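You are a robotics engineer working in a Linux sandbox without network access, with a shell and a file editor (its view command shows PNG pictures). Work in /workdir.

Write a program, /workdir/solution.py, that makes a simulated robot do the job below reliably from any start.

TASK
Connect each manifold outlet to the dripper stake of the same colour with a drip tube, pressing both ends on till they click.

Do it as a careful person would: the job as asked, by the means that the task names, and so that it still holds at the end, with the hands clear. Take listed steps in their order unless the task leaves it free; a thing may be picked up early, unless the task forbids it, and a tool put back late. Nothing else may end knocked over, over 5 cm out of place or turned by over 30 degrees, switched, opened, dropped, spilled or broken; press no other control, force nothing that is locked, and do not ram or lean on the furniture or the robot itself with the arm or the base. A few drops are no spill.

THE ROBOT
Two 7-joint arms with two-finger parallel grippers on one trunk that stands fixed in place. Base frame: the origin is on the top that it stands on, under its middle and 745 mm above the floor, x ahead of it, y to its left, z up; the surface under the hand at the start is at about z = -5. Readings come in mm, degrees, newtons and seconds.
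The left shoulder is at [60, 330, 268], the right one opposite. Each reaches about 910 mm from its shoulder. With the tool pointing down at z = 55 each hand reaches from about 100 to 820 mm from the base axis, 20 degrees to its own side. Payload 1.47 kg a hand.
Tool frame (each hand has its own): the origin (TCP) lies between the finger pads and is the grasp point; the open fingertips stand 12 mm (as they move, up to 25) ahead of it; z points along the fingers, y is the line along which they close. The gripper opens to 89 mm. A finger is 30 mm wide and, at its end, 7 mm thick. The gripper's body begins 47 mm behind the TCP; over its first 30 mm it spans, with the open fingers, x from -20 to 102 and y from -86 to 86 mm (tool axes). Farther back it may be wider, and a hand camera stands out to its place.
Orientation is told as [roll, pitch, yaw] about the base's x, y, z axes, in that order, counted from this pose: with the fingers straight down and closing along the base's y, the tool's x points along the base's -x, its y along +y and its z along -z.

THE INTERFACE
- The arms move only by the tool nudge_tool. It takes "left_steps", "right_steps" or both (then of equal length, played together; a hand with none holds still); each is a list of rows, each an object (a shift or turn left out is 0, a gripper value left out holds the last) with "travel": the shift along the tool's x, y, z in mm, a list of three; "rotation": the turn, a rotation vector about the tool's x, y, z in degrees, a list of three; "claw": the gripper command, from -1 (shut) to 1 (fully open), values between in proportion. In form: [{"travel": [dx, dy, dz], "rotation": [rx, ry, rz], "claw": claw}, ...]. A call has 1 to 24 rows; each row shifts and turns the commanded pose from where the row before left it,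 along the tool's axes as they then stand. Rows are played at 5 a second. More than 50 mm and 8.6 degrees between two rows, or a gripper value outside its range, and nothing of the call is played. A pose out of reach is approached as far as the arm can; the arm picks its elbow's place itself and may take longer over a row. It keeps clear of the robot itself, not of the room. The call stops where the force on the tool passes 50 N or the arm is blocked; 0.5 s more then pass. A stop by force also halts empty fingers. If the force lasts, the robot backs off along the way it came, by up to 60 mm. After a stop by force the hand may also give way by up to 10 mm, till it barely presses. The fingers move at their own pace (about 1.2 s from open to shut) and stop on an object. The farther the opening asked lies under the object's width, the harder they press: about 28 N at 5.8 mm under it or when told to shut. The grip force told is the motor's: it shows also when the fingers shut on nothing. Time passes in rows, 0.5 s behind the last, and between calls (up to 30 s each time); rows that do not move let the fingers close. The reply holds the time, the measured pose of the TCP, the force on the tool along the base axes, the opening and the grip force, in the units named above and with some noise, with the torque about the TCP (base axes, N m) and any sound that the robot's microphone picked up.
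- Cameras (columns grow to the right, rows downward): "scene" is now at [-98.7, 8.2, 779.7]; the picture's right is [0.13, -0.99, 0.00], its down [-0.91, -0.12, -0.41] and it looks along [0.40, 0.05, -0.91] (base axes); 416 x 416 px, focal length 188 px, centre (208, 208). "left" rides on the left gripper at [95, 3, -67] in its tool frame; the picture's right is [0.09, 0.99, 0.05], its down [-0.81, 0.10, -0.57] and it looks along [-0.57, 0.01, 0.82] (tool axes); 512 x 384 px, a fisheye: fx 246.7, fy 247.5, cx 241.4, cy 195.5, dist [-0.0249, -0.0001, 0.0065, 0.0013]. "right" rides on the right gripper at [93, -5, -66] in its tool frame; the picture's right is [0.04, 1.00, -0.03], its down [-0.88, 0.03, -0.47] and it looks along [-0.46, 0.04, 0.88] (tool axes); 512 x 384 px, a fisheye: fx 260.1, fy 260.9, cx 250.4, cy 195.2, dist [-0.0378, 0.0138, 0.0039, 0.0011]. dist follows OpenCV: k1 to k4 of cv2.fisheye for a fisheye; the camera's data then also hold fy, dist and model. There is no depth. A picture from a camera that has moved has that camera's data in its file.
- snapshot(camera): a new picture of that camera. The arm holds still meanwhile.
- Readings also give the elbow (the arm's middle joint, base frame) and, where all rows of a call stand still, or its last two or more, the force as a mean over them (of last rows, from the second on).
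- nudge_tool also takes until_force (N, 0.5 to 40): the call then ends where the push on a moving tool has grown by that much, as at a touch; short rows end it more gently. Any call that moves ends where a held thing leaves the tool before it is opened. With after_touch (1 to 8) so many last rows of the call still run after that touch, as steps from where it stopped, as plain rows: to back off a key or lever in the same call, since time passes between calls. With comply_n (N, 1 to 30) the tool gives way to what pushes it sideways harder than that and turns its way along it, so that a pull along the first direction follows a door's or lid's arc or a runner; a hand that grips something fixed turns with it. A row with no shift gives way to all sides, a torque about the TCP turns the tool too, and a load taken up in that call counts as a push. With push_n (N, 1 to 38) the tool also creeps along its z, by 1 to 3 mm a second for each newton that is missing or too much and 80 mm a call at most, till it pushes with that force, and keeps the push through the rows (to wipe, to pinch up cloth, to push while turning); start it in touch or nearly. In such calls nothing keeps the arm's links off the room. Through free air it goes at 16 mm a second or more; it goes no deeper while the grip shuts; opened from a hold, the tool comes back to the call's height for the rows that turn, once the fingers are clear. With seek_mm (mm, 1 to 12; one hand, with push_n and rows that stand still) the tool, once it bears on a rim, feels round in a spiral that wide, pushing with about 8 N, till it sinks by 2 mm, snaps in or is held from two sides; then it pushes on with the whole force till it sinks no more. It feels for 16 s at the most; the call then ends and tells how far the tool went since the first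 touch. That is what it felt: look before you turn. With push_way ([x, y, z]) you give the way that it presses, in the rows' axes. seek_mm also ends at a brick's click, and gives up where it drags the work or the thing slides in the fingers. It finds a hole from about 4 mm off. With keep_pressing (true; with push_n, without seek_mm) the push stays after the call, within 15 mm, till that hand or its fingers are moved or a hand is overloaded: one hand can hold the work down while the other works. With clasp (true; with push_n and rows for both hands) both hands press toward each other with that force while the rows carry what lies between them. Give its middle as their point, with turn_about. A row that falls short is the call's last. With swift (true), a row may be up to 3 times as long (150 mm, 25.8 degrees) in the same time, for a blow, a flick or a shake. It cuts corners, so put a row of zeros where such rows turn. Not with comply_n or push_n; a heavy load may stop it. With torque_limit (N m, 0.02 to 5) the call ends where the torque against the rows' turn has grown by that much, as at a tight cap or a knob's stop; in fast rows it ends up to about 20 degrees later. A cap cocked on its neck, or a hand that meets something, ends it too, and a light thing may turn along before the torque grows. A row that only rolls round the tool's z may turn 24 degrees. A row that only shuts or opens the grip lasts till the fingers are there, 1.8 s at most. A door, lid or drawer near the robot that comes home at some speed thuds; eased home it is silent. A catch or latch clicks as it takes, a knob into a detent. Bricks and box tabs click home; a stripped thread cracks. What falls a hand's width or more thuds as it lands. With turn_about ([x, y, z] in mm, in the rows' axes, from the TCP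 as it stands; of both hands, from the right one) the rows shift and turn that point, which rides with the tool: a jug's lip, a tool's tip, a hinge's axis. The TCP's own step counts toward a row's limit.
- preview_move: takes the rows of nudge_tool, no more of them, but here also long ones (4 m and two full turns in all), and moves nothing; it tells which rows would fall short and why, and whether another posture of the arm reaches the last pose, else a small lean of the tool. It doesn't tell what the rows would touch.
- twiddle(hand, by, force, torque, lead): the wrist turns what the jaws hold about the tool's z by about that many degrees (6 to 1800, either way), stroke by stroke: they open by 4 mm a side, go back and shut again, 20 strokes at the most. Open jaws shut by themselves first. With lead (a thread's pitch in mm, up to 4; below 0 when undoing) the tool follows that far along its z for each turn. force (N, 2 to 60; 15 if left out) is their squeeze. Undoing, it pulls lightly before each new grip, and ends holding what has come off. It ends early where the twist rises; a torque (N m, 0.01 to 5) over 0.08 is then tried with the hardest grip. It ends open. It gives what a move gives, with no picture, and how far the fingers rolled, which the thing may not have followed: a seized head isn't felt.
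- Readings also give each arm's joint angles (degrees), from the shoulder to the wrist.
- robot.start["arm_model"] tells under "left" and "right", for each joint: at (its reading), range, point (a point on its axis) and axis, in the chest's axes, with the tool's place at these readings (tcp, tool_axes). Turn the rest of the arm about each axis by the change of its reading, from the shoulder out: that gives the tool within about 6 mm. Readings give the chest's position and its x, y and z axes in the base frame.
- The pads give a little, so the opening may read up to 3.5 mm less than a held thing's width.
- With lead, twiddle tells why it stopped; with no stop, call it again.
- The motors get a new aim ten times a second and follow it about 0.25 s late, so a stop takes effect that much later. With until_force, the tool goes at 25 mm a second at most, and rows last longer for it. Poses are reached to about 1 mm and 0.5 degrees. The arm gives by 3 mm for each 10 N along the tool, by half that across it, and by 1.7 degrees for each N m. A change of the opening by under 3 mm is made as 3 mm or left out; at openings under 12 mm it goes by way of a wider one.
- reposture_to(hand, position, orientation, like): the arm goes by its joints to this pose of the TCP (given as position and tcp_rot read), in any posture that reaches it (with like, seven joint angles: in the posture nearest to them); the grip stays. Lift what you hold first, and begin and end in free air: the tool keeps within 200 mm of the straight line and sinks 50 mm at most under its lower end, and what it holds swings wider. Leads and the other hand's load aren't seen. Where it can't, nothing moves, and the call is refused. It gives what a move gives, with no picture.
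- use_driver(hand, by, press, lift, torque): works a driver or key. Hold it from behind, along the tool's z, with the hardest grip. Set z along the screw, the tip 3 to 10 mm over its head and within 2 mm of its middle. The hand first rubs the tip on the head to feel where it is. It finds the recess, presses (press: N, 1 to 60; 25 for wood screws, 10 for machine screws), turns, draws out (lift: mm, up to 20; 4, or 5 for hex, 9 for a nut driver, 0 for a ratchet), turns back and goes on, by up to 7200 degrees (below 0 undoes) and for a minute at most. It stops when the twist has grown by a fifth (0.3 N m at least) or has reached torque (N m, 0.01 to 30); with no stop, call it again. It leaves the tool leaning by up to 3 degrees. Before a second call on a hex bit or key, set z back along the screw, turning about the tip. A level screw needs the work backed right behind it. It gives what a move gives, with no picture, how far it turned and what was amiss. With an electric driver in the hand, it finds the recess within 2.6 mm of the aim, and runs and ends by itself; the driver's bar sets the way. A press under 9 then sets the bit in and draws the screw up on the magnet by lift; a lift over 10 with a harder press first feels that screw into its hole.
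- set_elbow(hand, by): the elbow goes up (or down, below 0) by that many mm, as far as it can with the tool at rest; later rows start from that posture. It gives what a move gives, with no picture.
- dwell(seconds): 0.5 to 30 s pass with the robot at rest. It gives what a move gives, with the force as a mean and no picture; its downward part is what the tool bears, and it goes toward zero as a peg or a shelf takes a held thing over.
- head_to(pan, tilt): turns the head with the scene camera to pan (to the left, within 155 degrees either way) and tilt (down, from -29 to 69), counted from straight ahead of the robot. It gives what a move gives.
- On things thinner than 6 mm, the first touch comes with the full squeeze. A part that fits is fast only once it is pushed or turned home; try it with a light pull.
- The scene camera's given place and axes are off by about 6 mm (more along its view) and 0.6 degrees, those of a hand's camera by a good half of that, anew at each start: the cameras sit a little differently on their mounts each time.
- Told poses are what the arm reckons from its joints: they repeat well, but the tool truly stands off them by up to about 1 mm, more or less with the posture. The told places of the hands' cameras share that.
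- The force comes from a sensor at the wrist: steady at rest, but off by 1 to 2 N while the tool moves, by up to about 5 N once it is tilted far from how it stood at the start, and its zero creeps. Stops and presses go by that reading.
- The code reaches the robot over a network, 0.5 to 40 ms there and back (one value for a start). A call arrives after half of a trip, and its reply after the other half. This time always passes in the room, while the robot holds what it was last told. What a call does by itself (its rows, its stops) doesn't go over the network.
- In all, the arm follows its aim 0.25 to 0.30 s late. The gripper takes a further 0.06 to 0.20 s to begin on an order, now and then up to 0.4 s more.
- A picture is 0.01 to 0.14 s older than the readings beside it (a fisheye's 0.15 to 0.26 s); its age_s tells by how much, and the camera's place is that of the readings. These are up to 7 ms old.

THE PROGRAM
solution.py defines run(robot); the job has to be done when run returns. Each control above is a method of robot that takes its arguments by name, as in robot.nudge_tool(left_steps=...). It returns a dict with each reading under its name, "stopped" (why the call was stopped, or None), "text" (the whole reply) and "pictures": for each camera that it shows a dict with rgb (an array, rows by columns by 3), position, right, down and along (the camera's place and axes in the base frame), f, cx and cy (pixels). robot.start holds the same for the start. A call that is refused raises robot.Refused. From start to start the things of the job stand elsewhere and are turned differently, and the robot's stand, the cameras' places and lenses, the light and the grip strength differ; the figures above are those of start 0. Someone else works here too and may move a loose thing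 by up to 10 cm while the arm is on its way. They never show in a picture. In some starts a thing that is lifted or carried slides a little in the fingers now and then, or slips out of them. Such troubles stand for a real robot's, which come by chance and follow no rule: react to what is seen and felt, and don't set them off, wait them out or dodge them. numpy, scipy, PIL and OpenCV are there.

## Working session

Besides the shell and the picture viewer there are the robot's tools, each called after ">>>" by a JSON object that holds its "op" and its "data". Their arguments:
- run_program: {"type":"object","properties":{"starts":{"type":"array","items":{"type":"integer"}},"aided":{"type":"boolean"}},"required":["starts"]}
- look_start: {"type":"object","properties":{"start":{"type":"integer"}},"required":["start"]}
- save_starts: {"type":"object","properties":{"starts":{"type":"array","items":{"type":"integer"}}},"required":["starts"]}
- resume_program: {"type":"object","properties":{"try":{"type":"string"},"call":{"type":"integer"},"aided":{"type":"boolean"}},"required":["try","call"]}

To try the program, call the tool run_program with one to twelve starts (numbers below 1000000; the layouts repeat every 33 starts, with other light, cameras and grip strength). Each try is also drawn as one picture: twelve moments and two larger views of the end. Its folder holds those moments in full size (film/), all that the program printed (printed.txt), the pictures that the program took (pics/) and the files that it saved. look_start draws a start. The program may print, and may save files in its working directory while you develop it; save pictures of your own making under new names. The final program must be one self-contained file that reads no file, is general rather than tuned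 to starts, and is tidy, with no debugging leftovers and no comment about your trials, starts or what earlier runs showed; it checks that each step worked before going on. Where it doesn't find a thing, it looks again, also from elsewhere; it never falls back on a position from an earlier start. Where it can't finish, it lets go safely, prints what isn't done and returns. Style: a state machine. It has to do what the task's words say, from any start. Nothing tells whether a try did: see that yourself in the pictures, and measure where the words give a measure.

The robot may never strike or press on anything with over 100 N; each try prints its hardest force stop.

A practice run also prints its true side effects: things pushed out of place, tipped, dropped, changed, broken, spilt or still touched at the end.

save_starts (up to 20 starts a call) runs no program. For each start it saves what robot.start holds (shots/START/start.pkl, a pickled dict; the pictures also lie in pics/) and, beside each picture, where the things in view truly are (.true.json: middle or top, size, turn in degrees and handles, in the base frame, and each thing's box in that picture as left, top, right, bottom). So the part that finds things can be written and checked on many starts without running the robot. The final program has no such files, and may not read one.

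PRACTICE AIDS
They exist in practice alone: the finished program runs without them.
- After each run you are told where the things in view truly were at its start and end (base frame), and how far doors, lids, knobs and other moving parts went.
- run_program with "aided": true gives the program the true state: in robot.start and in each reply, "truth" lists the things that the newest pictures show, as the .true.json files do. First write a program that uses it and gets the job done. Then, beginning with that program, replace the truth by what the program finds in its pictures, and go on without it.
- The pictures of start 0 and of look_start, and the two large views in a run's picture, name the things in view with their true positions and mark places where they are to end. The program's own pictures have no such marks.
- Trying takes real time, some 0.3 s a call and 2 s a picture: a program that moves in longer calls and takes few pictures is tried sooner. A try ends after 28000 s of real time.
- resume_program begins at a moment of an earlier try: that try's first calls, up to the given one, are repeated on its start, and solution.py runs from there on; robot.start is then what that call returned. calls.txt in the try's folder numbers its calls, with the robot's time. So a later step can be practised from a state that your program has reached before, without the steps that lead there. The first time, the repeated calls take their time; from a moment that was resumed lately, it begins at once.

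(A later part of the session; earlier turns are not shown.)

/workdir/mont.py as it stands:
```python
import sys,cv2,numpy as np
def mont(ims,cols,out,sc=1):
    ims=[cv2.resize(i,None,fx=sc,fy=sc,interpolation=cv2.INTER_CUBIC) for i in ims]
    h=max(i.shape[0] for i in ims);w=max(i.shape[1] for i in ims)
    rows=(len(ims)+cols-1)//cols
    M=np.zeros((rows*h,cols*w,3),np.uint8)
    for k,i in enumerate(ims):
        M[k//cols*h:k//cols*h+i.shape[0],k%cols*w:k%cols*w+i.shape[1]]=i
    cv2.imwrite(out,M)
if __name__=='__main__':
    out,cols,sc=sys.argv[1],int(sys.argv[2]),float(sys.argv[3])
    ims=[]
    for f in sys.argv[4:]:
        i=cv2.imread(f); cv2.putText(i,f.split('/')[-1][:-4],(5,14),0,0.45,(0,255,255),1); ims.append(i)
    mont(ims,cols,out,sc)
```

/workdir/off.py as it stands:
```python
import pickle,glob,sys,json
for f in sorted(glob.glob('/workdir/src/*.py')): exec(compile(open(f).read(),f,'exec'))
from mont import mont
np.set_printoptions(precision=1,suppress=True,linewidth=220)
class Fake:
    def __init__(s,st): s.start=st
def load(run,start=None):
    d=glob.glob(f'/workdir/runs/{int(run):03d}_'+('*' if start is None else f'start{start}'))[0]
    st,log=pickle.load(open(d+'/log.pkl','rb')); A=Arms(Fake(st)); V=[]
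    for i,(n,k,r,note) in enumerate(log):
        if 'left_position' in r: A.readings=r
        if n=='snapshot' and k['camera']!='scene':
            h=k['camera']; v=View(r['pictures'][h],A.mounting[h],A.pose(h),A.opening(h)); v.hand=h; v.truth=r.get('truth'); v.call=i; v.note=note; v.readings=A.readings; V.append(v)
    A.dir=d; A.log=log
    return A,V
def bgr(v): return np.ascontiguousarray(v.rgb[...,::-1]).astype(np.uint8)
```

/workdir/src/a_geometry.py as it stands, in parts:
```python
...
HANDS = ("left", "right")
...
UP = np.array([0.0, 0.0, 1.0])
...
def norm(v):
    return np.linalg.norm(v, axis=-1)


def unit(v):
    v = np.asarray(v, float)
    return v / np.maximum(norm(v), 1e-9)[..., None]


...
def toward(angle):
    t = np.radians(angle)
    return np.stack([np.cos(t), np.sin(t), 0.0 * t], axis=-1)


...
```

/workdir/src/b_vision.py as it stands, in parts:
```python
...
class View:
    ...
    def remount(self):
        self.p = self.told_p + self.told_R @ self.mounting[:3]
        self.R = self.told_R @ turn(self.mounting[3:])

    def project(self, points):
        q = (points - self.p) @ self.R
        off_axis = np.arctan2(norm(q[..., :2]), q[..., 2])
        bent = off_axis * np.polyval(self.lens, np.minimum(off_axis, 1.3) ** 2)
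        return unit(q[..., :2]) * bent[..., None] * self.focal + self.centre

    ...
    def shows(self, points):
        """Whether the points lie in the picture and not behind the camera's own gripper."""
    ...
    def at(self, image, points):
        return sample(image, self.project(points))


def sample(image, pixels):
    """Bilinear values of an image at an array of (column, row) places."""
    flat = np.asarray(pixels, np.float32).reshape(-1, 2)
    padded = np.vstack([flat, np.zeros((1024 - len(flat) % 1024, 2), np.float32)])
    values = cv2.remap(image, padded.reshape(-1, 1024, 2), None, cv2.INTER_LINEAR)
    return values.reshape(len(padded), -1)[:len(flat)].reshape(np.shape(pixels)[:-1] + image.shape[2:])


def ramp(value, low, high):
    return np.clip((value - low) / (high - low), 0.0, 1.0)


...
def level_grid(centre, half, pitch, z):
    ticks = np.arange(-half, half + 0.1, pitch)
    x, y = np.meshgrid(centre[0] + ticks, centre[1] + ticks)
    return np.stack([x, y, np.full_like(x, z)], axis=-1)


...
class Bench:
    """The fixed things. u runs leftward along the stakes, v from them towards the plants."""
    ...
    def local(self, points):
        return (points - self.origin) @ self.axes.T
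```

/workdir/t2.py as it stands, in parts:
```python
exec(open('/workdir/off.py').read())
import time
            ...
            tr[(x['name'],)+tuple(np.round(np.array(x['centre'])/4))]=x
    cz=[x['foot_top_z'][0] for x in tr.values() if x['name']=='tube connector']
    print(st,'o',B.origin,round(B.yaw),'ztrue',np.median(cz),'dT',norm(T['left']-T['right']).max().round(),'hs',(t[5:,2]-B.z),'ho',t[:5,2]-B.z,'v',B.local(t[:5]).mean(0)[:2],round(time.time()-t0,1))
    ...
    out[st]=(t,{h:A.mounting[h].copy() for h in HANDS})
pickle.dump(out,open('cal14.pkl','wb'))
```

```bash
cd /workdir && cat > src/c_connectors.py <<'E'
# ---------------------------------------------------------------- connectors

BODY_RADIUS, BODY_HALF = 8.2, 14.5              # the grey part; a black boot joins it to the tube

# mouth is the direction from the grey part's centre to its open end.
Connector = namedtuple("Connector", "centre mouth score")


class Palette:
    """Tells connectors and tubes from wood, by how the bare bench looks in the same picture."""

    def __init__(self, view, bench):
        places = level_grid(bench.origin, 500.0, 20.0, bench.z)
        places = places[bench.is_bare(places, 30.0) & view.shows(places)]
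        self.wood = np.median(view.at(view.rgb, places) if len(places) > 20 else view.rgb.reshape(-1, 3), axis=0)

    def brightness(self, rgb):
        return rgb.sum(axis=-1) / self.wood.sum()

    def grey(self, rgb):
        bluer = np.log((rgb + 6.0) / (self.wood + 6.0)) @ np.float32([-0.6, -0.4, 1.0])
        return ramp(bluer, 0.04, 0.10) * ramp(bluer, 0.75, 0.55) * ramp(self.brightness(rgb), 0.3, 0.42)

    def black(self, rgb):
        return ramp(self.brightness(rgb), 0.68, 0.45)


def lying_connectors(view, bench, centre, half):
    """Connectors that lie on the bench within a square: grey oblongs with a black tail."""
    palette = Palette(view, bench)
    grid = level_grid(centre, half, 2.0, bench.z + BODY_RADIUS)
    rgb, shown = view.at(view.rgb, grid), view.shows(grid)
    grey, black = np.float32(palette.grey(rgb) * shown), np.float32(palette.black(rgb) * shown)
    tail = ndimage.maximum_filter(black, 3)
    steep = norm((grid - view.p)[..., :2]) < 1.1 * (view.p[2] - bench.z)
    cells = np.argwhere((cv2.blur(grey, (5, 5)) > 0.5) & steep & bench.is_bare(grid, 0.0))
    if not len(cells):
        return []
    mouths = toward(np.arange(0.0, 360.0, 10.0))

    def share(image, along, across):
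        a, b = np.array(list(product(along, across))).T
        offsets = a[:, None] * mouths[:, None, :2] + b[:, None] * np.cross(UP, mouths)[:, None, :2]
        return sample(image, cells[:, None, None, ::-1] + offsets / 2.0).mean(axis=-1)

    def flanks(image, along, across):
        left, right = share(image, along, [across]), share(image, along, [-across])
        return 0.7 * np.minimum(left, right) + 0.3 * np.maximum(left, right)

    score = share(grey, (-11, -5, 0, 5, 11), (-5, 0, 5)) ** 2 * (1 - flanks(grey, (-10, 0, 10), 14))
    score *= (1 - 0.7 * share(grey, (21,), (-4, 4))) * share(tail, (-19, -24, -29, -34), (0,))
    score *= 1 - flanks(black, (-26, -34), 11)
    found = []
    for i in np.argsort(-score.max(axis=1)):
        place, best = grid[tuple(cells[i])], score[i].max()
        if best > 0.3 and all(norm(place - other.centre) > 14.0 for other in found):
            found.append(Connector(place, unit(np.maximum(score[i] - 0.7 * best, 0) @ mouths), float(best)))
    return found


E
python3 - <<'E'
s=open('/workdir/src/b_vision.py').read()
s=s.rstrip('\n')+'''

    def is_bare(self, points, margin):
        """Whether the points are over the bench top, this far from planter and manifold."""
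        u, v, _ = np.moveaxis(self.local(points), -1, 0)
        planter = (np.abs(u) < 205 + margin) & (np.abs(v - 42) < 62 + margin)
        manifold = (np.abs(u) < 145 + margin) & (np.abs(v + 118) < 24 + margin)
        return (np.abs(u) < 640 - margin) & (np.abs(v) < 400 - margin) & ~planter & ~manifold


'''
open('/workdir/src/b_vision.py','w').write(s)
E
cat > t3.py <<'E'
exec(open('/workdir/off.py').read())
import time
cal=pickle.load(open('cal14.pkl','rb'))
bad=[]
for st in [0,1,2,3,5,6,7,10,13,15,16,19]:
    A,V=load(14,st); t,m=cal[st]; B=Bench(t)
    if st not in (10,13):
        for h in HANDS: A.mounting[h][:]=m[h]
    for v in V: v.remount()
    tr=[]
    for v in V:
        for x in v.truth or []:
            c=np.array(x['centre'])
            if x['name']=='tube connector' and all(norm(c-o)>5 for o in tr): tr.append(c)
    tr=np.array(tr); best=np.zeros(len(tr)); cnt=np.zeros(len(tr),int); fp=[]; t0=time.time(); errs=[]
    for v in V:
        for c in lying_connectors(v,B,v.p,400.):
            d=norm((tr-(c.centre-4*c.mouth))[:,:2]); i=d.argmin()
            if d[i]<9: best[i]=max(best[i],c.score); cnt[i]+=1; errs.append(d[i])
            else:
                fp.append((round(c.score,2),round(d[i]))); im=bgr(v); p=v.project(c.centre).astype(int); q=v.project(c.centre+25*c.mouth).astype(int)
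                cv2.line(im,tuple(p),tuple(q),(0,0,255),1); im=cv2.copyMakeBorder(im,40,40,40,40,0)[p[1]:p[1]+80,p[0]:p[0]+80].copy(); cv2.putText(im,f'{st} {c.score:.2f}',(1,9),0,0.3,(0,255,255),1); bad.append(im)
    print(st,len(tr),np.round(best*100).astype(int),cnt,'err',np.round([np.median(errs),max(errs)],1),'fp',fp,round(time.time()-t0,1))
if bad: mont(bad[:60],10,'v/a.png',2)
E
python3 t3.py
```

```text
0 10 [ 99  99  94 100 100 100  81 100 100 100] [4 8 7 6 4 3 1 2 5 5] err [3.8 8.9] fp [(0.67, 123), (0.63, 241), (0.5, 128), (0.36, 103), (0.34, 105), (0.33, 111), (0.66, 216), (0.54, 120), (0.47, 206), (0.44, 234), (0.35, 170), (0.52, 113), (0.49, 105), (0.47, 144), (0.41, 133), (0.39, 124), (0.33, 138), (0.31, 10), (0.6, 215), (0.59, 105), (0.52, 204), (0.49, 123), (0.38, 102), (0.36, 213), (0.7, 103), (0.64, 134), (0.51, 237), (0.48, 113), (0.46, 159), (0.43, 220), (0.42, 192), (0.41, 120), (0.4, 164), (0.39, 150), (0.39, 121), (0.34, 159), (0.33, 13), (0.33, 101), (0.3, 14), (0.5, 272), (0.35, 241), (0.31, 265), (0.48, 228), (0.47, 218), (0.45, 270), (0.42, 166), (0.39, 222), (0.37, 284), (0.36, 152), (0.35, 221), (0.33, 159), (0.32, 183), (0.81, 104), (0.33, 107), (0.99, 10), (0.84, 9), (0.72, 275), (0.62, 99), (0.61, 128), (0.54, 240), (0.54, 99), (0.47, 108), (0.45, 171), (0.43, 158), (0.4, 116), (0.36, 189), (0.35, 223), (0.35, 211), (0.34, 177), (0.32, 10), (0.32, 111), (0.31, 174), (0.31, 103), (0.4, 243), (0.81, 278), (0.55, 244), (0.51, 291), (0.48, 229), (0.4, 186), (0.4, 115), (0.4, 153), (0.38, 206), (0.36, 310), (0.32, 248), (0.57, 109)] 1.5
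1 10 [100 100 100 100  82 100 100 100 100 100] [6 4 5 6 4 3 4 5 3 3] err [3.5 8.7] fp [(0.66, 153), (0.62, 167), (0.6, 184), (0.53, 159), (0.53, 150), (0.36, 12), (0.71, 210), (0.63, 309), (0.5, 190), (0.47, 142), (0.37, 135), (0.34, 170), (0.31, 220), (0.3, 284), (0.67, 168), (0.62, 201), (0.45, 153), (0.44, 180), (0.34, 170), (0.33, 157), (0.33, 10), (0.32, 163), (0.31, 195), (0.7, 206), (0.67, 142), (0.53, 186), (0.52, 135), (0.51, 223), (0.44, 159), (0.35, 11), (0.32, 145), (0.69, 198), (0.59, 163), (0.54, 207), (0.49, 174), (0.46, 150), (0.43, 173), (0.41, 73), (0.41, 179), (0.39, 203), (0.3, 218), (0.73, 143), (0.69, 205), (0.64, 179), (0.64, 147), (0.51, 185), (0.48, 43), (0.45, 72), (0.45, 152), (0.45, 136), (0.43, 69), (0.41, 184), (0.41, 151), (0.39, 93), (0.37, 64), (0.37, 83), (0.37, 136), (0.35, 99), (0.34, 199), (0.34, 115), (0.33, 170), (0.33, 146), (0.33, 160), (0.32, 129), (0.32, 150), (0.3, 170), (0.3, 109), (0.67, 211), (0.51, 211), (0.38, 198), (0.36, 110), (0.3, 123), (0.8, 105), (0.64, 190), (0.55, 190), (0.5, 101), (0.48, 112), (0.46, 65), (0.42, 158), (0.39, 124), (0.33, 235), (0.3, 208), (0.94, 67), (0.58, 45), (0.69, 206), (0.65, 167), (0.63, 44), (0.54, 144), (0.53, 68), (0.52, 186), (0.47, 121), (0.46, 140), (0.45, 77), (0.43, 10), (0.43, 135), (0.42, 233), (0.4, 58), (0.4, 132), (0.39, 157), (0.36, 132), (0.36, 96), (0.36, 89), (0.33, 173), (0.33, 214), (0.33, 158), (0.31, 106), (0.3, 21), (0.3, 141), (0.64, 148), (0.55, 121), (0.5, 163), (0.39, 143), (0.72, 213), (0.71, 173), (0.59, 171), (0.56, 212), (0.51, 192), (0.5, 70), (0.48, 137), (0.48, 106), (0.45, 153), (0.41, 118), (0.38, 222), (0.34, 143), (0.33, 17), (0.31, 113), (0.71, 71), (0.33, 122)] 1.4
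2 10 [ 50 100 100 100 100 100  77  96 100 100] [3 5 5 5 3 2 2 2 5 5] err [4.6 8.6] fp [(0.31, 308), (0.35, 10), (0.7, 65), (0.63, 34), (0.6, 157), (0.42, 43), (0.42, 48), (0.31, 56), (0.3, 99), (0.59, 155), (0.55, 158), (0.54, 250), (0.51, 227), (0.49, 207), (0.33, 176), (0.32, 233), (0.63, 37), (0.49, 111), (0.48, 81), (0.48, 52), (0.46, 38), (0.38, 10), (0.36, 10), (0.35, 123), (0.34, 52), (0.32, 32), (0.68, 183), (0.58, 207), (0.55, 225), (0.52, 161), (0.51, 150), (0.5, 155), (0.4, 234), (0.36, 204), (0.33, 155), (0.7, 180), (0.52, 51), (0.49, 167), (0.48, 43), (0.46, 83), (0.44, 176), (0.4, 162), (0.38, 94), (0.37, 129), (0.37, 81), (0.34, 154), (0.33, 33), (0.33, 45), (0.32, 92), (0.31, 77), (0.31, 176), (0.31, 59), (0.31, 167), (0.61, 216), (0.5, 99), (0.5, 99), (0.38, 222), (0.35, 162), (0.33, 200), (0.61, 108), (0.6, 173), (0.48, 106), (0.47, 162), (0.47, 98), (0.37, 139), (0.36, 88), (0.32, 72), (0.31, 140), (0.31, 164), (0.59, 55), (0.53, 67), (0.39, 85), (0.6, 98), (0.57, 186), (0.55, 163), (0.54, 49), (0.52, 92), (0.51, 161), (0.46, 142), (0.42, 53), (0.4, 179), (0.38, 97), (0.36, 184), (0.35, 10), (0.35, 196), (0.35, 90), (0.34, 170), (0.34, 12), (0.33, 118), (0.31, 94), (0.31, 163), (0.3, 172), (0.3, 74), (0.51, 121), (0.46, 136), (0.36, 158), (0.33, 140), (0.33, 157), (0.31, 130), (0.31, 167), (0.74, 203), (0.56, 208), (0.56, 170), (0.53, 192), (0.53, 72), (0.44, 121), (0.44, 62), (0.42, 63), (0.41, 91), (0.4, 202), (0.35, 91), (0.34, 163), (0.34, 181), (0.44, 139), (0.32, 94)] 1.5
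3 10 [ 90 100 100 100 100 100  80 100 100 100] [1 2 5 4 6 6 2 2 4 4] err [3.5 8.3] fp [(0.39, 140), (0.73, 140), (0.66, 143), (0.54, 139), (0.53, 164), (0.47, 242), (0.45, 172), (0.43, 202), (0.39, 166), (0.38, 172), (0.33, 240), (0.31, 17), (0.69, 234), (0.58, 296), (0.53, 121), (0.42, 247), (0.42, 140), (0.38, 223), (0.37, 172), (0.36, 297), (0.35, 296), (0.32, 190), (0.54, 109), (0.43, 163), (0.4, 125), (0.4, 160), (0.32, 66), (0.31, 53), (0.31, 80), (0.66, 234), (0.61, 123), (0.55, 231), (0.47, 121), (0.42, 223), (0.36, 141), (0.33, 193), (0.32, 12), (0.31, 149), (0.3, 156), (0.69, 124), (0.55, 249), (0.52, 109), (0.51, 186), (0.51, 133), (0.44, 57), (0.38, 180), (0.35, 238), (0.34, 165), (0.33, 134), (0.33, 178), (0.3, 174), (0.65, 240), (0.65, 126), (0.62, 140), (0.57, 134), (0.56, 220), (0.56, 68), (0.53, 173), (0.53, 70), (0.51, 138), (0.5, 55), (0.48, 88), (0.42, 62), (0.42, 207), (0.41, 213), (0.41, 227), (0.39, 87), (0.37, 109), (0.37, 127), (0.35, 12), (0.34, 58), (0.33, 114), (0.32, 130), (0.69, 240), (0.49, 286), (0.46, 245), (0.41, 251), (0.37, 133), (0.34, 182), (0.32, 164), (0.31, 139), (0.48, 150), (0.48, 169), (0.45, 271), (0.45, 215), (0.4, 170), (0.38, 82), (0.37, 173), (0.32, 92), (0.31, 286), (0.9, 90), (0.45, 64), (0.44, 95), (0.39, 87), (0.34, 54), (0.32, 173), (0.66, 122), (0.65, 222), (0.64, 143), (0.61, 64), (0.58, 76), (0.57, 127), (0.54, 48), (0.53, 123), (0.51, 79), (0.48, 81), (0.45, 83), (0.45, 218), (0.45, 135), (0.45, 71), (0.43, 50), (0.43, 139), (0.42, 128), (0.41, 199), (0.37, 137), (0.37, 212), (0.36, 234), (0.36, 146), (0.34, 186), (0.32, 66), (0.3, 133), (0.46, 228), (0.37, 240), (0.37, 241), (0.37, 253), (0.72, 294), (0.72, 214), (0.69, 255), (0.55, 191), (0.52, 239), (0.5, 192), (0.47, 145), (0.46, 134), (0.46, 214), (0.45, 222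), (0.43, 192), (0.39, 203), (0.37, 137), (0.36, 207), (0.33, 277), (0.3, 166), (0.59, 41), (0.51, 286), (0.46, 65), (0.42, 160), (0.39, 186)] 1.6
5 10 [ 87 100  74  80  99  93 100 100 100 100] [4 5 6 6 4 3 4 5 6 4] err [3.7 8.6] fp [(0.45, 217), (0.37, 17), (0.77, 150), (0.52, 151), (0.44, 154), (0.43, 114), (0.4, 131), (0.36, 88), (0.36, 10), (0.68, 136), (0.53, 190), (0.38, 176), (0.36, 121), (0.35, 27), (0.33, 90), (0.3, 74), (0.67, 145), (0.5, 112), (0.42, 125), (0.38, 264), (0.35, 113), (0.33, 129), (0.32, 175), (0.31, 108), (0.73, 10), (0.62, 134), (0.58, 137), (0.46, 9), (0.37, 13), (0.36, 91), (0.33, 29), (0.32, 38), (0.3, 12), (0.68, 126), (0.62, 146), (0.59, 148), (0.51, 142), (0.48, 126), (0.47, 110), (0.46, 205), (0.4, 158), (0.69, 86), (0.67, 53), (0.64, 288), (0.64, 127), (0.62, 237), (0.55, 76), (0.52, 251), (0.5, 60), (0.48, 14), (0.46, 215), (0.44, 65), (0.41, 21), (0.4, 110), (0.4, 65), (0.39, 215), (0.36, 279), (0.34, 36), (0.34, 37), (0.33, 222), (0.33, 268), (0.31, 69), (0.31, 14), (0.31, 50), (0.36, 81), (0.85, 185), (0.52, 139), (0.49, 157), (0.47, 159), (0.47, 90), (0.42, 121), (0.42, 222), (0.38, 45), (0.31, 136), (0.92, 63), (0.56, 11), (0.76, 79), (0.67, 65), (0.6, 242), (0.6, 296), (0.59, 125), (0.54, 62), (0.53, 89), (0.52, 135), (0.5, 15), (0.46, 9), (0.43, 230), (0.42, 40), (0.41, 290), (0.39, 217), (0.35, 214), (0.34, 111), (0.34, 223), (0.33, 217), (0.33, 249), (0.33, 119), (0.31, 114), (0.3, 273), (0.3, 110), (0.58, 175), (0.5, 170), (0.4, 162), (0.35, 103), (0.32, 110), (0.7, 184), (0.62, 191), (0.56, 187), (0.51, 66), (0.51, 152), (0.5, 178), (0.46, 214), (0.41, 212), (0.36, 257), (0.32, 224), (0.31, 208), (0.48, 10), (0.34, 116), (0.32, 126)] 1.4
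6 10 [ 95 100 100 100 100 100 100 100  87  99] [2 2 2 2 4 6 4 4 3 5] err [3.8 8.6] fp [(0.7, 78), (0.5, 168), (0.46, 124), (0.39, 183), (0.37, 96), (0.33, 118), (0.31, 73), (0.31, 151), (0.71, 189), (0.4, 110), (0.37, 169), (0.3, 118), (0.3, 110), (0.7, 79), (0.56, 75), (0.5, 185), (0.43, 95), (0.4, 168), (0.38, 203), (0.36, 130), (0.36, 176), (0.31, 11), (0.31, 13), (0.7, 111), (0.7, 188), (0.65, 14), (0.59, 122), (0.54, 168), (0.48, 194), (0.39, 110), (0.69, 191), (0.68, 110), (0.57, 354), (0.43, 178), (0.42, 109), (0.36, 310), (0.35, 326), (0.35, 190), (0.34, 174), (0.33, 346), (0.32, 285), (0.3, 269), (0.65, 81), (0.44, 80), (0.79, 199), (0.6, 293), (0.51, 19), (0.47, 145), (0.45, 344), (0.43, 336), (0.42, 192), (0.38, 308), (0.36, 129), (0.35, 323), (0.32, 172), (0.31, 140), (0.9, 177), (0.32, 180), (0.97, 180), (0.67, 111), (0.56, 106), (0.55, 355), (0.54, 187), (0.51, 161), (0.51, 172), (0.51, 156), (0.47, 282), (0.44, 171), (0.43, 343), (0.38, 309), (0.33, 296), (0.32, 324), (0.32, 299), (0.31, 143), (0.3, 142), (0.68, 27), (0.63, 12), (0.33, 19), (0.32, 12), (0.67, 84), (0.64, 111), (0.6, 42), (0.6, 135), (0.51, 174), (0.49, 181), (0.44, 189), (0.38, 108), (0.35, 149), (0.33, 56), (0.32, 122), (0.32, 158), (0.31, 188), (0.44, 190), (0.31, 185)] 1.3
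7 10 [ 99 100 100  98 100 100  92  93 100 100] [2 3 5 7 4 3 3 3 3 4] err [3.3 8.9] fp [(0.68, 122), (0.63, 142), (0.53, 164), (0.37, 138), (0.33, 12), (0.62, 238), (0.58, 131), (0.52, 274), (0.42, 225), (0.33, 178), (0.3, 163), (0.64, 243), (0.54, 266), (0.51, 184), (0.4, 229), (0.34, 238), (0.32, 246), (0.31, 259), (0.55, 379), (0.55, 231), (0.52, 135), (0.47, 128), (0.43, 240), (0.38, 144), (0.33, 168), (0.33, 201), (0.54, 147), (0.5, 241), (0.49, 264), (0.42, 265), (0.41, 285), (0.41, 249), (0.37, 76), (0.3, 243), (0.3, 232), (0.63, 176), (0.57, 130), (0.57, 236), (0.53, 262), (0.49, 29), (0.48, 38), (0.46, 45), (0.46, 141), (0.46, 137), (0.44, 28), (0.43, 228), (0.39, 216), (0.35, 212), (0.34, 248), (0.33, 208), (0.33, 176), (0.33, 162), (0.31, 156), (0.31, 283), (0.31, 167), (0.31, 195), (0.42, 77), (0.42, 176), (0.37, 75), (0.66, 125), (0.64, 283), (0.6, 348), (0.55, 85), (0.51, 257), (0.48, 265), (0.48, 334), (0.47, 122), (0.46, 127), (0.43, 80), (0.41, 74), (0.37, 113), (0.34, 318), (0.3, 304), (0.3, 269), (0.41, 96), (0.75, 19), (0.7, 11), (0.65, 42), (0.57, 278), (0.57, 172), (0.48, 140), (0.46, 258), (0.44, 160), (0.42, 316), (0.4, 44), (0.38, 250), (0.37, 157), (0.36, 133), (0.35, 230), (0.35, 232), (0.34, 244), (0.34, 252), (0.33, 233), (0.33, 17), (0.32, 224), (0.31, 228), (0.31, 85), (0.65, 187), (0.55, 171), (0.48, 149), (0.36, 44), (0.4, 10), (0.39, 11), (0.36, 116)] 1.5
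10 10 [100 100 100  99 100 100 100 100 100  98] [8 4 4 8 4 1 1 2 2 5] err [4.6 8.5] fp [(0.5, 169), (0.35, 180), (0.56, 134), (0.44, 106), (0.64, 411), (0.59, 244), (0.57, 333), (0.33, 238), (0.66, 212), (0.61, 111), (0.58, 118), (0.44, 130), (0.33, 205), (0.98, 10), (0.98, 11), (0.92, 11), (0.56, 246), (0.37, 261), (0.63, 85), (0.54, 203), (0.52, 134), (0.5, 125), (0.5, 206), (0.49, 44), (0.42, 115), (0.41, 94), (0.34, 184), (0.33, 96), (0.3, 155), (0.3, 194), (0.72, 178), (0.63, 248), (0.59, 210), (0.49, 139), (0.48, 252), (0.45, 109), (0.44, 196), (0.43, 249), (0.39, 145), (0.38, 129), (0.37, 129), (0.37, 168), (0.33, 199), (0.33, 287), (0.3, 214), (0.69, 36), (0.66, 259), (0.65, 213), (0.64, 123), (0.59, 269), (0.58, 210), (0.49, 67), (0.46, 270), (0.43, 13), (0.41, 252), (0.39, 196), (0.37, 160), (0.36, 194), (0.36, 65), (0.32, 172), (0.32, 146), (0.31, 109), (0.31, 115), (0.3, 39), (0.3, 257), (0.91, 9), (0.46, 39), (0.37, 16), (0.3, 12), (0.65, 134), (0.64, 194), (0.55, 195), (0.5, 244), (0.47, 179), (0.46, 207), (0.44, 165), (0.4, 252), (0.38, 126), (0.36, 128), (0.33, 159), (0.33, 186), (0.33, 270), (0.32, 142), (0.32, 96), (0.32, 207), (0.31, 148), (0.66, 210), (0.59, 122), (0.56, 211), (0.55, 175), (0.52, 210), (0.49, 193), (0.47, 167), (0.42, 152), (0.41, 171), (0.37, 185), (0.36, 181), (0.35, 136), (0.34, 108), (0.33, 132), (0.31, 200), (0.81, 266), (0.65, 225), (0.64, 240), (0.63, 199), (0.62, 150), (0.47, 16), (0.47, 210), (0.45, 38), (0.43, 135), (0.38, 170), (0.35, 107), (0.35, 183), (0.34, 185), (0.31, 197), (0.31, 201), (0.53, 228), (0.46, 41), (0.43, 21)] 1.6
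13 10 [ 58 100  83  78 100 100 100 100 100 100] [2 3 5 4 3 5 3 5 5 5] err [5.3 8.3] fp [(0.37, 18), (0.46, 86), (0.41, 16), (0.34, 45), (0.31, 54), (0.63, 167), (0.62, 270), (0.44, 252), (0.34, 220), (0.61, 11), (0.52, 94), (0.46, 369), (0.39, 373), (0.36, 371), (0.35, 373), (0.34, 376), (0.32, 109), (0.31, 371), (0.3, 46), (0.57, 163), (0.56, 251), (0.34, 269), (0.3, 161), (0.75, 232), (0.63, 108), (0.61, 238), (0.6, 151), (0.49, 216), (0.46, 100), (0.45, 154), (0.43, 281), (0.41, 67), (0.41, 12), (0.39, 94), (0.38, 30), (0.37, 234), (0.37, 10), (0.37, 120), (0.36, 269), (0.35, 286), (0.34, 238), (0.33, 203), (0.33, 257), (0.31, 167), (0.3, 197), (0.3, 70), (0.3, 56), (0.69, 230), (0.55, 106), (0.52, 124), (0.42, 197), (0.39, 105), (0.37, 95), (0.35, 245), (0.34, 223), (0.33, 216), (0.33, 117), (0.31, 110), (0.58, 185), (0.53, 109), (0.47, 100), (0.38, 238), (0.38, 258), (0.38, 101), (0.37, 253), (0.37, 246), (0.37, 213), (0.36, 230), (0.34, 105), (0.66, 11), (0.6, 62), (0.5, 103), (0.5, 252), (0.41, 224), (0.36, 72), (0.33, 99), (0.79, 203), (0.63, 158), (0.53, 98), (0.51, 238), (0.51, 180), (0.45, 165), (0.42, 266), (0.4, 94), (0.37, 231), (0.35, 214), (0.34, 109), (0.34, 74), (0.34, 217), (0.34, 256), (0.33, 192), (0.32, 238), (0.31, 225), (0.31, 233), (0.3, 281), (0.38, 215), (0.36, 150), (0.78, 227), (0.63, 184), (0.63, 242), (0.59, 107), (0.53, 265), (0.52, 75), (0.44, 67), (0.44, 105), (0.37, 128), (0.37, 83), (0.37, 70), (0.36, 163), (0.35, 118), (0.34, 182), (0.38, 108)] 1.4
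15 10 [ 88  92 100 100 100 100 100 100 100 100] [2 1 7 4 5 5 2 6 3 5] err [3.7 8.6] fp [(0.46, 9), (0.34, 9), (0.87, 154), (0.55, 174), (0.44, 137), (0.7, 220), (0.55, 11), (0.53, 242), (0.47, 208), (0.39, 124), (0.33, 13), (0.33, 188), (0.32, 147), (0.31, 173), (0.66, 124), (0.48, 199), (0.39, 119), (0.38, 11), (0.37, 179), (0.35, 10), (0.32, 153), (0.32, 167), (0.32, 155), (0.64, 219), (0.63, 111), (0.62, 361), (0.44, 219), (0.43, 206), (0.41, 105), (0.38, 129), (0.55, 200), (0.51, 181), (0.51, 165), (0.5, 120), (0.47, 126), (0.41, 210), (0.35, 13), (0.35, 10), (0.31, 157), (0.31, 174), (0.74, 86), (0.73, 67), (0.7, 206), (0.69, 103), (0.67, 154), (0.54, 120), (0.48, 187), (0.48, 51), (0.45, 129), (0.44, 213), (0.41, 143), (0.41, 202), (0.4, 66), (0.39, 118), (0.39, 101), (0.37, 77), (0.36, 62), (0.34, 67), (0.34, 131), (0.33, 10), (0.31, 152), (0.59, 48), (0.57, 49), (0.57, 164), (0.49, 177), (0.46, 114), (0.46, 114), (0.46, 16), (0.43, 143), (0.41, 144), (0.37, 128), (0.36, 71), (0.35, 82), (0.34, 48), (0.33, 198), (0.3, 115), (0.3, 141), (0.59, 108), (0.59, 75), (0.52, 100), (0.45, 104), (0.32, 109), (0.88, 112), (0.34, 119), (0.33, 112), (0.73, 10), (0.68, 203), (0.67, 155), (0.64, 82), (0.64, 102), (0.59, 143), (0.54, 64), (0.53, 19), (0.47, 127), (0.44, 10), (0.43, 120), (0.41, 76), (0.41, 219), (0.4, 211), (0.39, 63), (0.39, 73), (0.37, 78), (0.37, 149), (0.36, 119), (0.36, 237), (0.35, 70), (0.35, 16), (0.33, 86), (0.33, 131), (0.32, 125), (0.31, 77), (0.31, 207), (0.3, 215), (0.31, 247), (0.31, 211), (0.76, 14), (0.67, 202), (0.64, 161), (0.64, 121), (0.51, 35), (0.51, 135), (0.5, 201), (0.46, 76), (0.46, 122), (0.45, 66), (0.41, 81), (0.4, 138), (0.4, 146), (0.4, 160), (0.38, 48), (0.37, 142), (0.35, 73), (0.34, 124), (0.3, 132), (0.76, 14)] 1.5
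16 10 [100 100 100 100  95 100  59 100 100 100] [2 6 7 4 4 5 2 2 3 5] err [2.8 8.5] fp [(0.69, 295), (0.66, 189), (0.5, 276), (0.45, 198), (0.37, 231), (0.33, 303), (0.33, 256), (0.32, 244), (0.32, 215), (0.31, 329), (0.62, 135), (0.5, 41), (0.5, 127), (0.39, 122), (0.34, 174), (0.34, 59), (0.33, 99), (0.32, 84), (0.31, 99), (0.7, 288), (0.68, 185), (0.59, 194), (0.53, 292), (0.51, 271), (0.45, 190), (0.3, 294), (0.3, 282), (0.69, 141), (0.6, 47), (0.57, 128), (0.47, 142), (0.45, 40), (0.73, 148), (0.72, 181), (0.6, 212), (0.52, 190), (0.48, 135), (0.46, 241), (0.45, 257), (0.44, 235), (0.42, 184), (0.39, 174), (0.38, 225), (0.38, 207), (0.36, 202), (0.34, 182), (0.31, 110), (0.76, 142), (0.69, 100), (0.63, 189), (0.53, 119), (0.47, 131), (0.34, 182), (0.32, 172), (0.31, 146), (0.3, 145), (0.3, 154), (0.3, 110), (0.69, 261), (0.68, 135), (0.55, 245), (0.52, 180), (0.46, 235), (0.43, 217), (0.42, 188), (0.39, 195), (0.37, 178), (0.37, 125), (0.37, 12), (0.35, 194), (0.35, 174), (0.34, 241), (0.33, 60), (0.33, 42), (0.3, 188), (0.62, 143), (0.47, 147), (0.4, 143), (0.36, 155), (0.77, 221), (0.68, 236), (0.63, 240), (0.54, 182), (0.51, 204), (0.49, 187), (0.42, 196), (0.39, 192), (0.39, 173), (0.34, 176), (0.32, 207)] 1.3
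19 10 [ 94 100 100  72  75 100 100 100 100 100] [4 3 7 4 4 7 9 9 6 3] err [3.8 8.7] fp [(0.44, 339), (0.76, 70), (0.71, 50), (0.57, 97), (0.56, 63), (0.49, 336), (0.49, 338), (0.45, 77), (0.44, 364), (0.67, 208), (0.54, 252), (0.47, 99), (0.34, 116), (0.34, 13), (0.32, 194), (0.32, 217), (0.32, 12), (0.32, 155), (0.3, 143), (0.57, 224), (0.56, 135), (0.55, 127), (0.41, 108), (0.41, 116), (0.4, 260), (0.37, 10), (0.34, 103), (0.31, 143), (0.3, 109), (0.69, 206), (0.69, 97), (0.51, 206), (0.48, 111), (0.46, 99), (0.46, 191), (0.64, 128), (0.57, 133), (0.54, 107), (0.51, 191), (0.49, 156), (0.46, 115), (0.42, 159), (0.4, 110), (0.3, 10), (0.71, 91), (0.68, 268), (0.67, 199), (0.66, 136), (0.65, 44), (0.61, 105), (0.54, 187), (0.5, 31), (0.49, 117), (0.42, 239), (0.42, 253), (0.4, 176), (0.39, 45), (0.38, 95), (0.37, 10), (0.36, 192), (0.34, 219), (0.32, 140), (0.31, 101), (0.31, 196), (0.3, 248), (0.3, 173), (0.48, 204), (0.48, 225), (0.37, 247), (0.35, 207), (0.45, 137), (0.45, 128), (0.43, 180), (0.42, 129), (0.33, 82), (0.32, 249), (0.31, 92), (0.3, 233), (0.67, 90), (0.42, 96), (0.38, 34), (0.35, 95), (0.63, 52), (0.63, 196), (0.62, 268), (0.55, 89), (0.54, 9), (0.51, 55), (0.46, 122), (0.45, 103), (0.45, 37), (0.44, 42), (0.41, 53), (0.39, 184), (0.37, 176), (0.37, 61), (0.37, 17), (0.36, 118), (0.36, 181), (0.36, 136), (0.35, 245), (0.35, 234), (0.33, 102), (0.33, 219), (0.33, 256), (0.3, 130), (0.64, 171), (0.36, 170), (0.35, 155), (0.31, 153), (0.3, 194), (0.7, 183), (0.7, 222), (0.68, 256), (0.49, 152), (0.46, 199), (0.39, 182), (0.36, 247), (0.34, 99), (0.34, 243), (0.33, 183), (0.33, 182), (0.33, 152), (0.31, 209), (0.47, 245), (0.44, 101)] 1.5
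```

View /workdir/v/a.png

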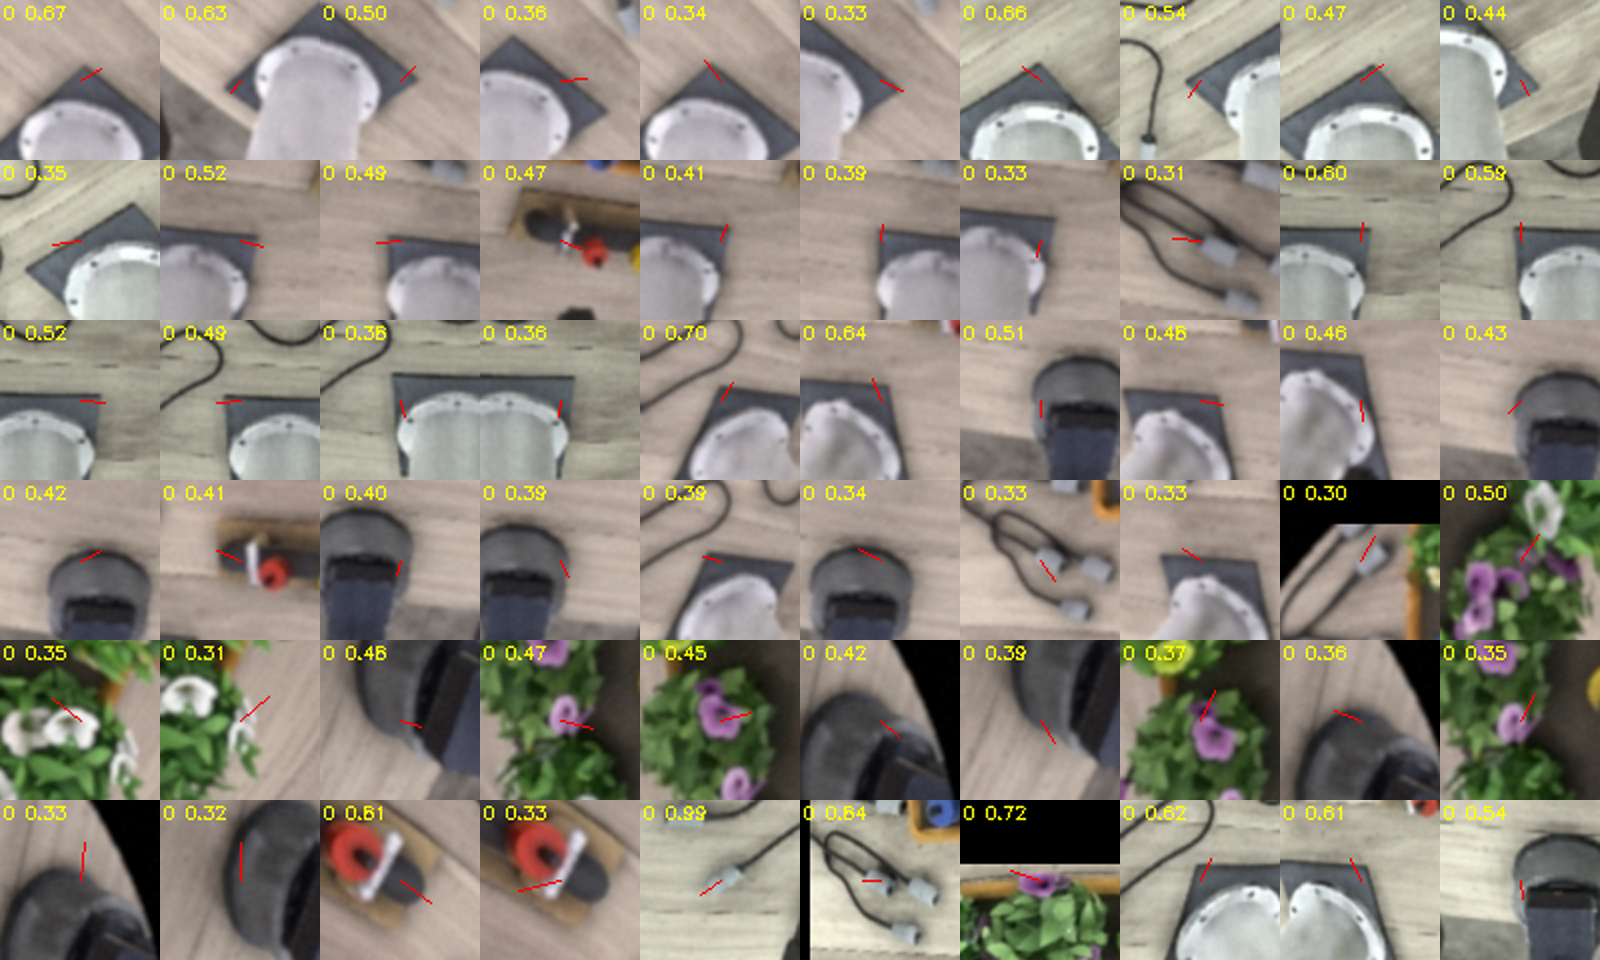

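```bash
cd /workdir && python3 - <<'E'
s=open('src/c_connectors.py').read()
s=s.replace("""    grey, black = np.float32(palette.grey(rgb) * shown), np.float32(palette.black(rgb) * shown)
    tail = ndimage.maximum_filter(black, 3)
    steep = norm((grid - view.p)[..., :2]) < 1.1 * (view.p[2] - bench.z)
    cells = np.argwhere((cv2.blur(grey, (5, 5)) > 0.5) & steep & bench.is_bare(grid, 0.0))
""","""    black = np.float32(palette.black(rgb) * shown)
    grey = np.float32(palette.grey(rgb) * shown) * (1 - black)
    tail = ndimage.maximum_filter(black, 3)
    slant = (view.p - grid) / (view.p[2] - grid[..., 2:])
    in_sight = (norm(slant) < 1.5) & bench.is_bare(grid, 0.0) & bench.is_bare(grid + 45.0 * slant, -5.0)
    in_sight &= bench.is_bare(grid + 115.0 * slant, -15.0)
    cells = np.argwhere((cv2.blur(grey, (5, 5)) > 0.5) & in_sight)
""")
s=s.replace("score *= 1 - flanks(black, (-26, -34), 11)","score *= 1 - flanks(black + grey, (-24, -32, -40), 11)")
s=s.replace("ramp(self.brightness(rgb), 0.68, 0.45)","ramp(self.brightness(rgb), 0.7, 0.48)")
open('src/c_connectors.py','w').write(s)
s=open('t3.py').read()
s=s.replace("errs.append(d[i])","errs.append([(c.centre-tr[i])@c.mouth,(c.centre-tr[i])@np.cross(UP,c.mouth),(c.centre-tr[i])@unit((c.centre-v.p)*[1,1,0])])")
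s=s.replace("np.round([np.median(errs),max(errs)],1),'fp',fp,","np.mean(errs,0),np.std(errs,0),'fp',len(fp),sorted(fp)[-3:],")
s=s.replace("bad.append(im)","bad.append((c.score,im))").replace("mont(bad[:60]","mont([b[1] for b in sorted(bad,key=lambda b:-b[0])[:40]]").replace("d[i]<9","d[i]<12")
open('t3.py','w').write(s)
E
python3 t3.py
```

```text
0 10 [100  94  98 100  99 100  99  99 100 100] [4 6 5 4 4 3 2 2 5 5] err [ 2.7 -0.3  1.6] [3.5 2.5 3. ] fp 2 [(0.32, 163), (0.32, 237)] 1.2
1 10 [100 100 100 100  81 100 100 100 100 100] [3 2 5 5 3 3 5 4 3 3] err [3.6 1.5 1.4] [3.3 2.2 3.8] fp 3 [(0.32, 180), (0.37, 233), (0.44, 171)] 1.1
2 10 [ 98 100  99 100 100  99  77  96 100 100] [2 5 5 4 3 2 2 1 4 5] err [ 4.7 -0.3  5.5] [5.  2.9 3.8] fp 2 [(0.3, 12), (0.32, 177)] 1.1
3 10 [ 90 100 100 100 100 100  97 100 100 100] [1 2 3 5 5 5 2 2 3 3] err [ 3.9 -1.2  2.9] [3.3 2.5 3.8] fp 7 [(0.42, 143), (0.5, 299), (0.52, 225)] 1.1
5 10 [ 84 100  74  70  94  85  99 100 100  97] [4 5 5 6 3 3 4 5 6 3] err [3.8 0.1 4.5] [4.6 2.6 3.4] fp 4 [(0.34, 233), (0.35, 226), (0.39, 245)] 1.1
6 10 [ 97 100 100 100 100 100 100  99  88  99] [1 2 2 2 3 3 4 4 4 4] err [ 4.  -0.1  3.4] [3.9 2.4 4.2] fp 7 [(0.38, 353), (0.49, 351), (0.59, 179)] 1.1
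7 10 [ 95 100 100  95 100  99  82  96 100  99] [2 3 5 7 3 3 3 3 4 3] err [ 3.8 -1.4  3.9] [4.6 2.3 4.2] fp 5 [(0.36, 130), (0.47, 336), (0.48, 377)] 1.2
10 10 [100 100 100  99  99 100 100 100 100  98] [5 3 4 7 4 1 1 2 2 5] err [ 4.7 -0.1  1.3] [4.9 2.8 5.9] fp 11 [(0.44, 121), (0.53, 181), (0.56, 169)] 1.3
13 10 [ 89 100  74  77 100 100 100 100 100 100] [3 4 5 4 3 4 3 5 5 5] err [ 3.5  0.2 -2. ] [4.3 3.6 5. ] fp 9 [(0.38, 69), (0.41, 168), (0.44, 264)] 1.2
15 10 [ 96 100 100 100  99 100 100 100 100 100] [2 1 4 4 5 4 2 5 3 4] err [ 2.1 -0.2  2.7] [4.2 2.5 3.7] fp 8 [(0.5, 80), (0.61, 361), (0.76, 12)] 1.1
16 10 [ 98 100 100 100  95 100  95 100  99  99] [2 4 5 4 4 4 2 2 3 5] err [4.  0.1 2.4] [3.7 1.5 4.1] fp 6 [(0.43, 262), (0.46, 211), (0.47, 143)] 1.1
19 10 [ 95 100 100  80  71  99 100 100 100  99] [3 3 5 3 5 5 5 7 3 3] err [3.5 0.1 3. ] [4.1 2.4 3.8] fp 5 [(0.35, 338), (0.39, 195), (0.44, 337)] 1.2
```

View /workdir/v/a.png

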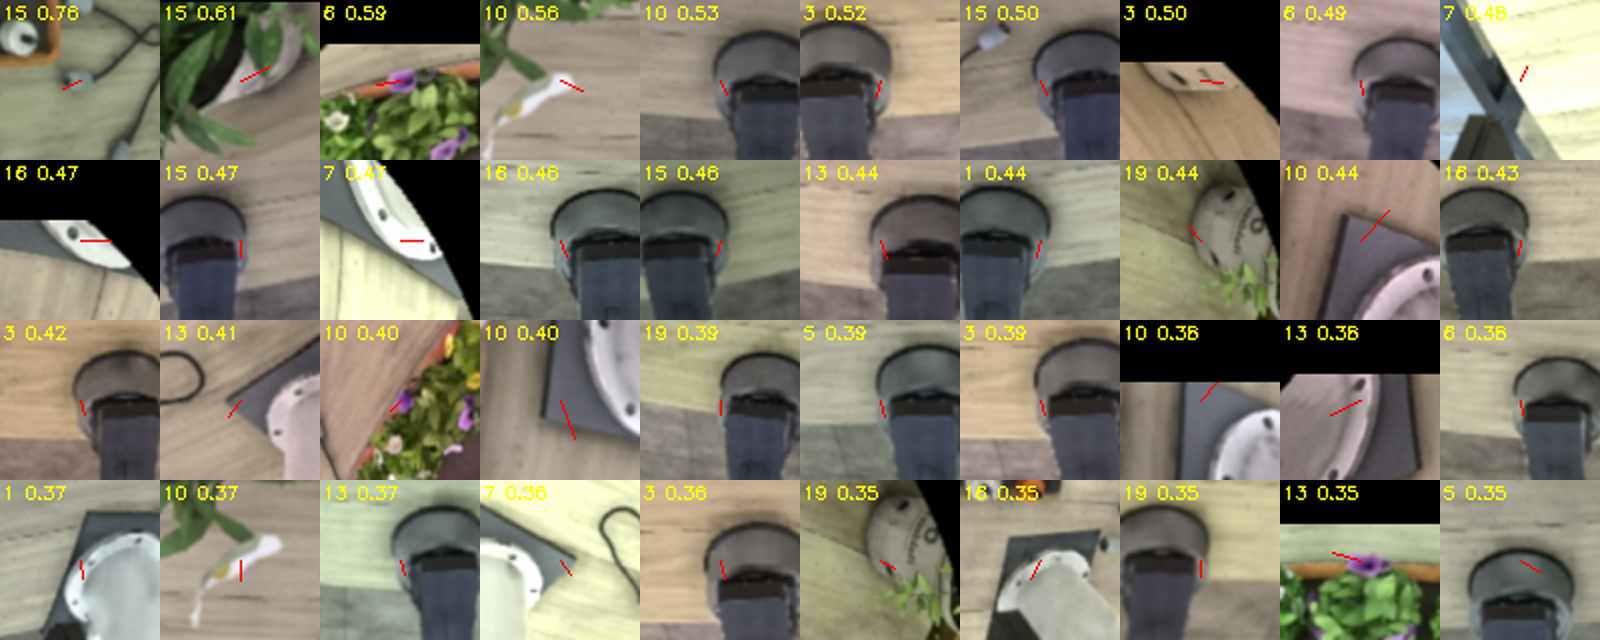

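```bash
cd /workdir && cat > t4.py <<'E'
exec(open('/workdir/off.py').read())
cal=pickle.load(open('cal14.pkl','rb'))
ims=[]
for st,k in [(0,10),(5,6),(19,10)]:
    A,V=load(14,st); t,m=cal[st]; B=Bench(t)
    for h in HANDS: A.mounting[h][:]=m[h]
    v=V[k]; v.remount()
    for z in (10,60):
        u,w=np.meshgrid(np.arange(280,-280,-0.7),np.arange(150,-180,-0.7))
        P=B.origin+u[...,None]*B.u+w[...,None]*B.v+z*UP
        im=np.ascontiguousarray(v.at(v.rgb,P)[...,::-1]).astype(np.uint8)
        for a in range(-250,251,50):
            for b in range(-150,150,50): cv2.circle(im,(int((280-a)/0.7),int((150-b)/0.7)),2 if a and b else 3,(255,255,0),-1)
        ims.append(im)
mont(ims,2,'v/a.png',1)
E
python3 t4.py; cat e6.py | tail -45
```

```text
def run(robot):
    b=Bot(robot); h='left'
    def step(dz):
        p,R=b.pose(h); F=np.array(b.last['left_ft_force']); 
        dF=np.array([F[0]*.7,F[1]*.7,dz])
        return b.nudge(h,[{'travel':(np.array([.15,.15,.3])*(R.T@dF)).tolist()}])
    for i in range(10):
        r=step(-7); b.show(h,str(i))
        if r['left_ft_force'][2]>42: break
    print(air(b.truth))
    for i in range(22):
        r=step(8); b.show(h,str(i))
        if r['left_ft_force'][2]<-40 or 'heard' in r: break
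    print(air(b.truth))
```

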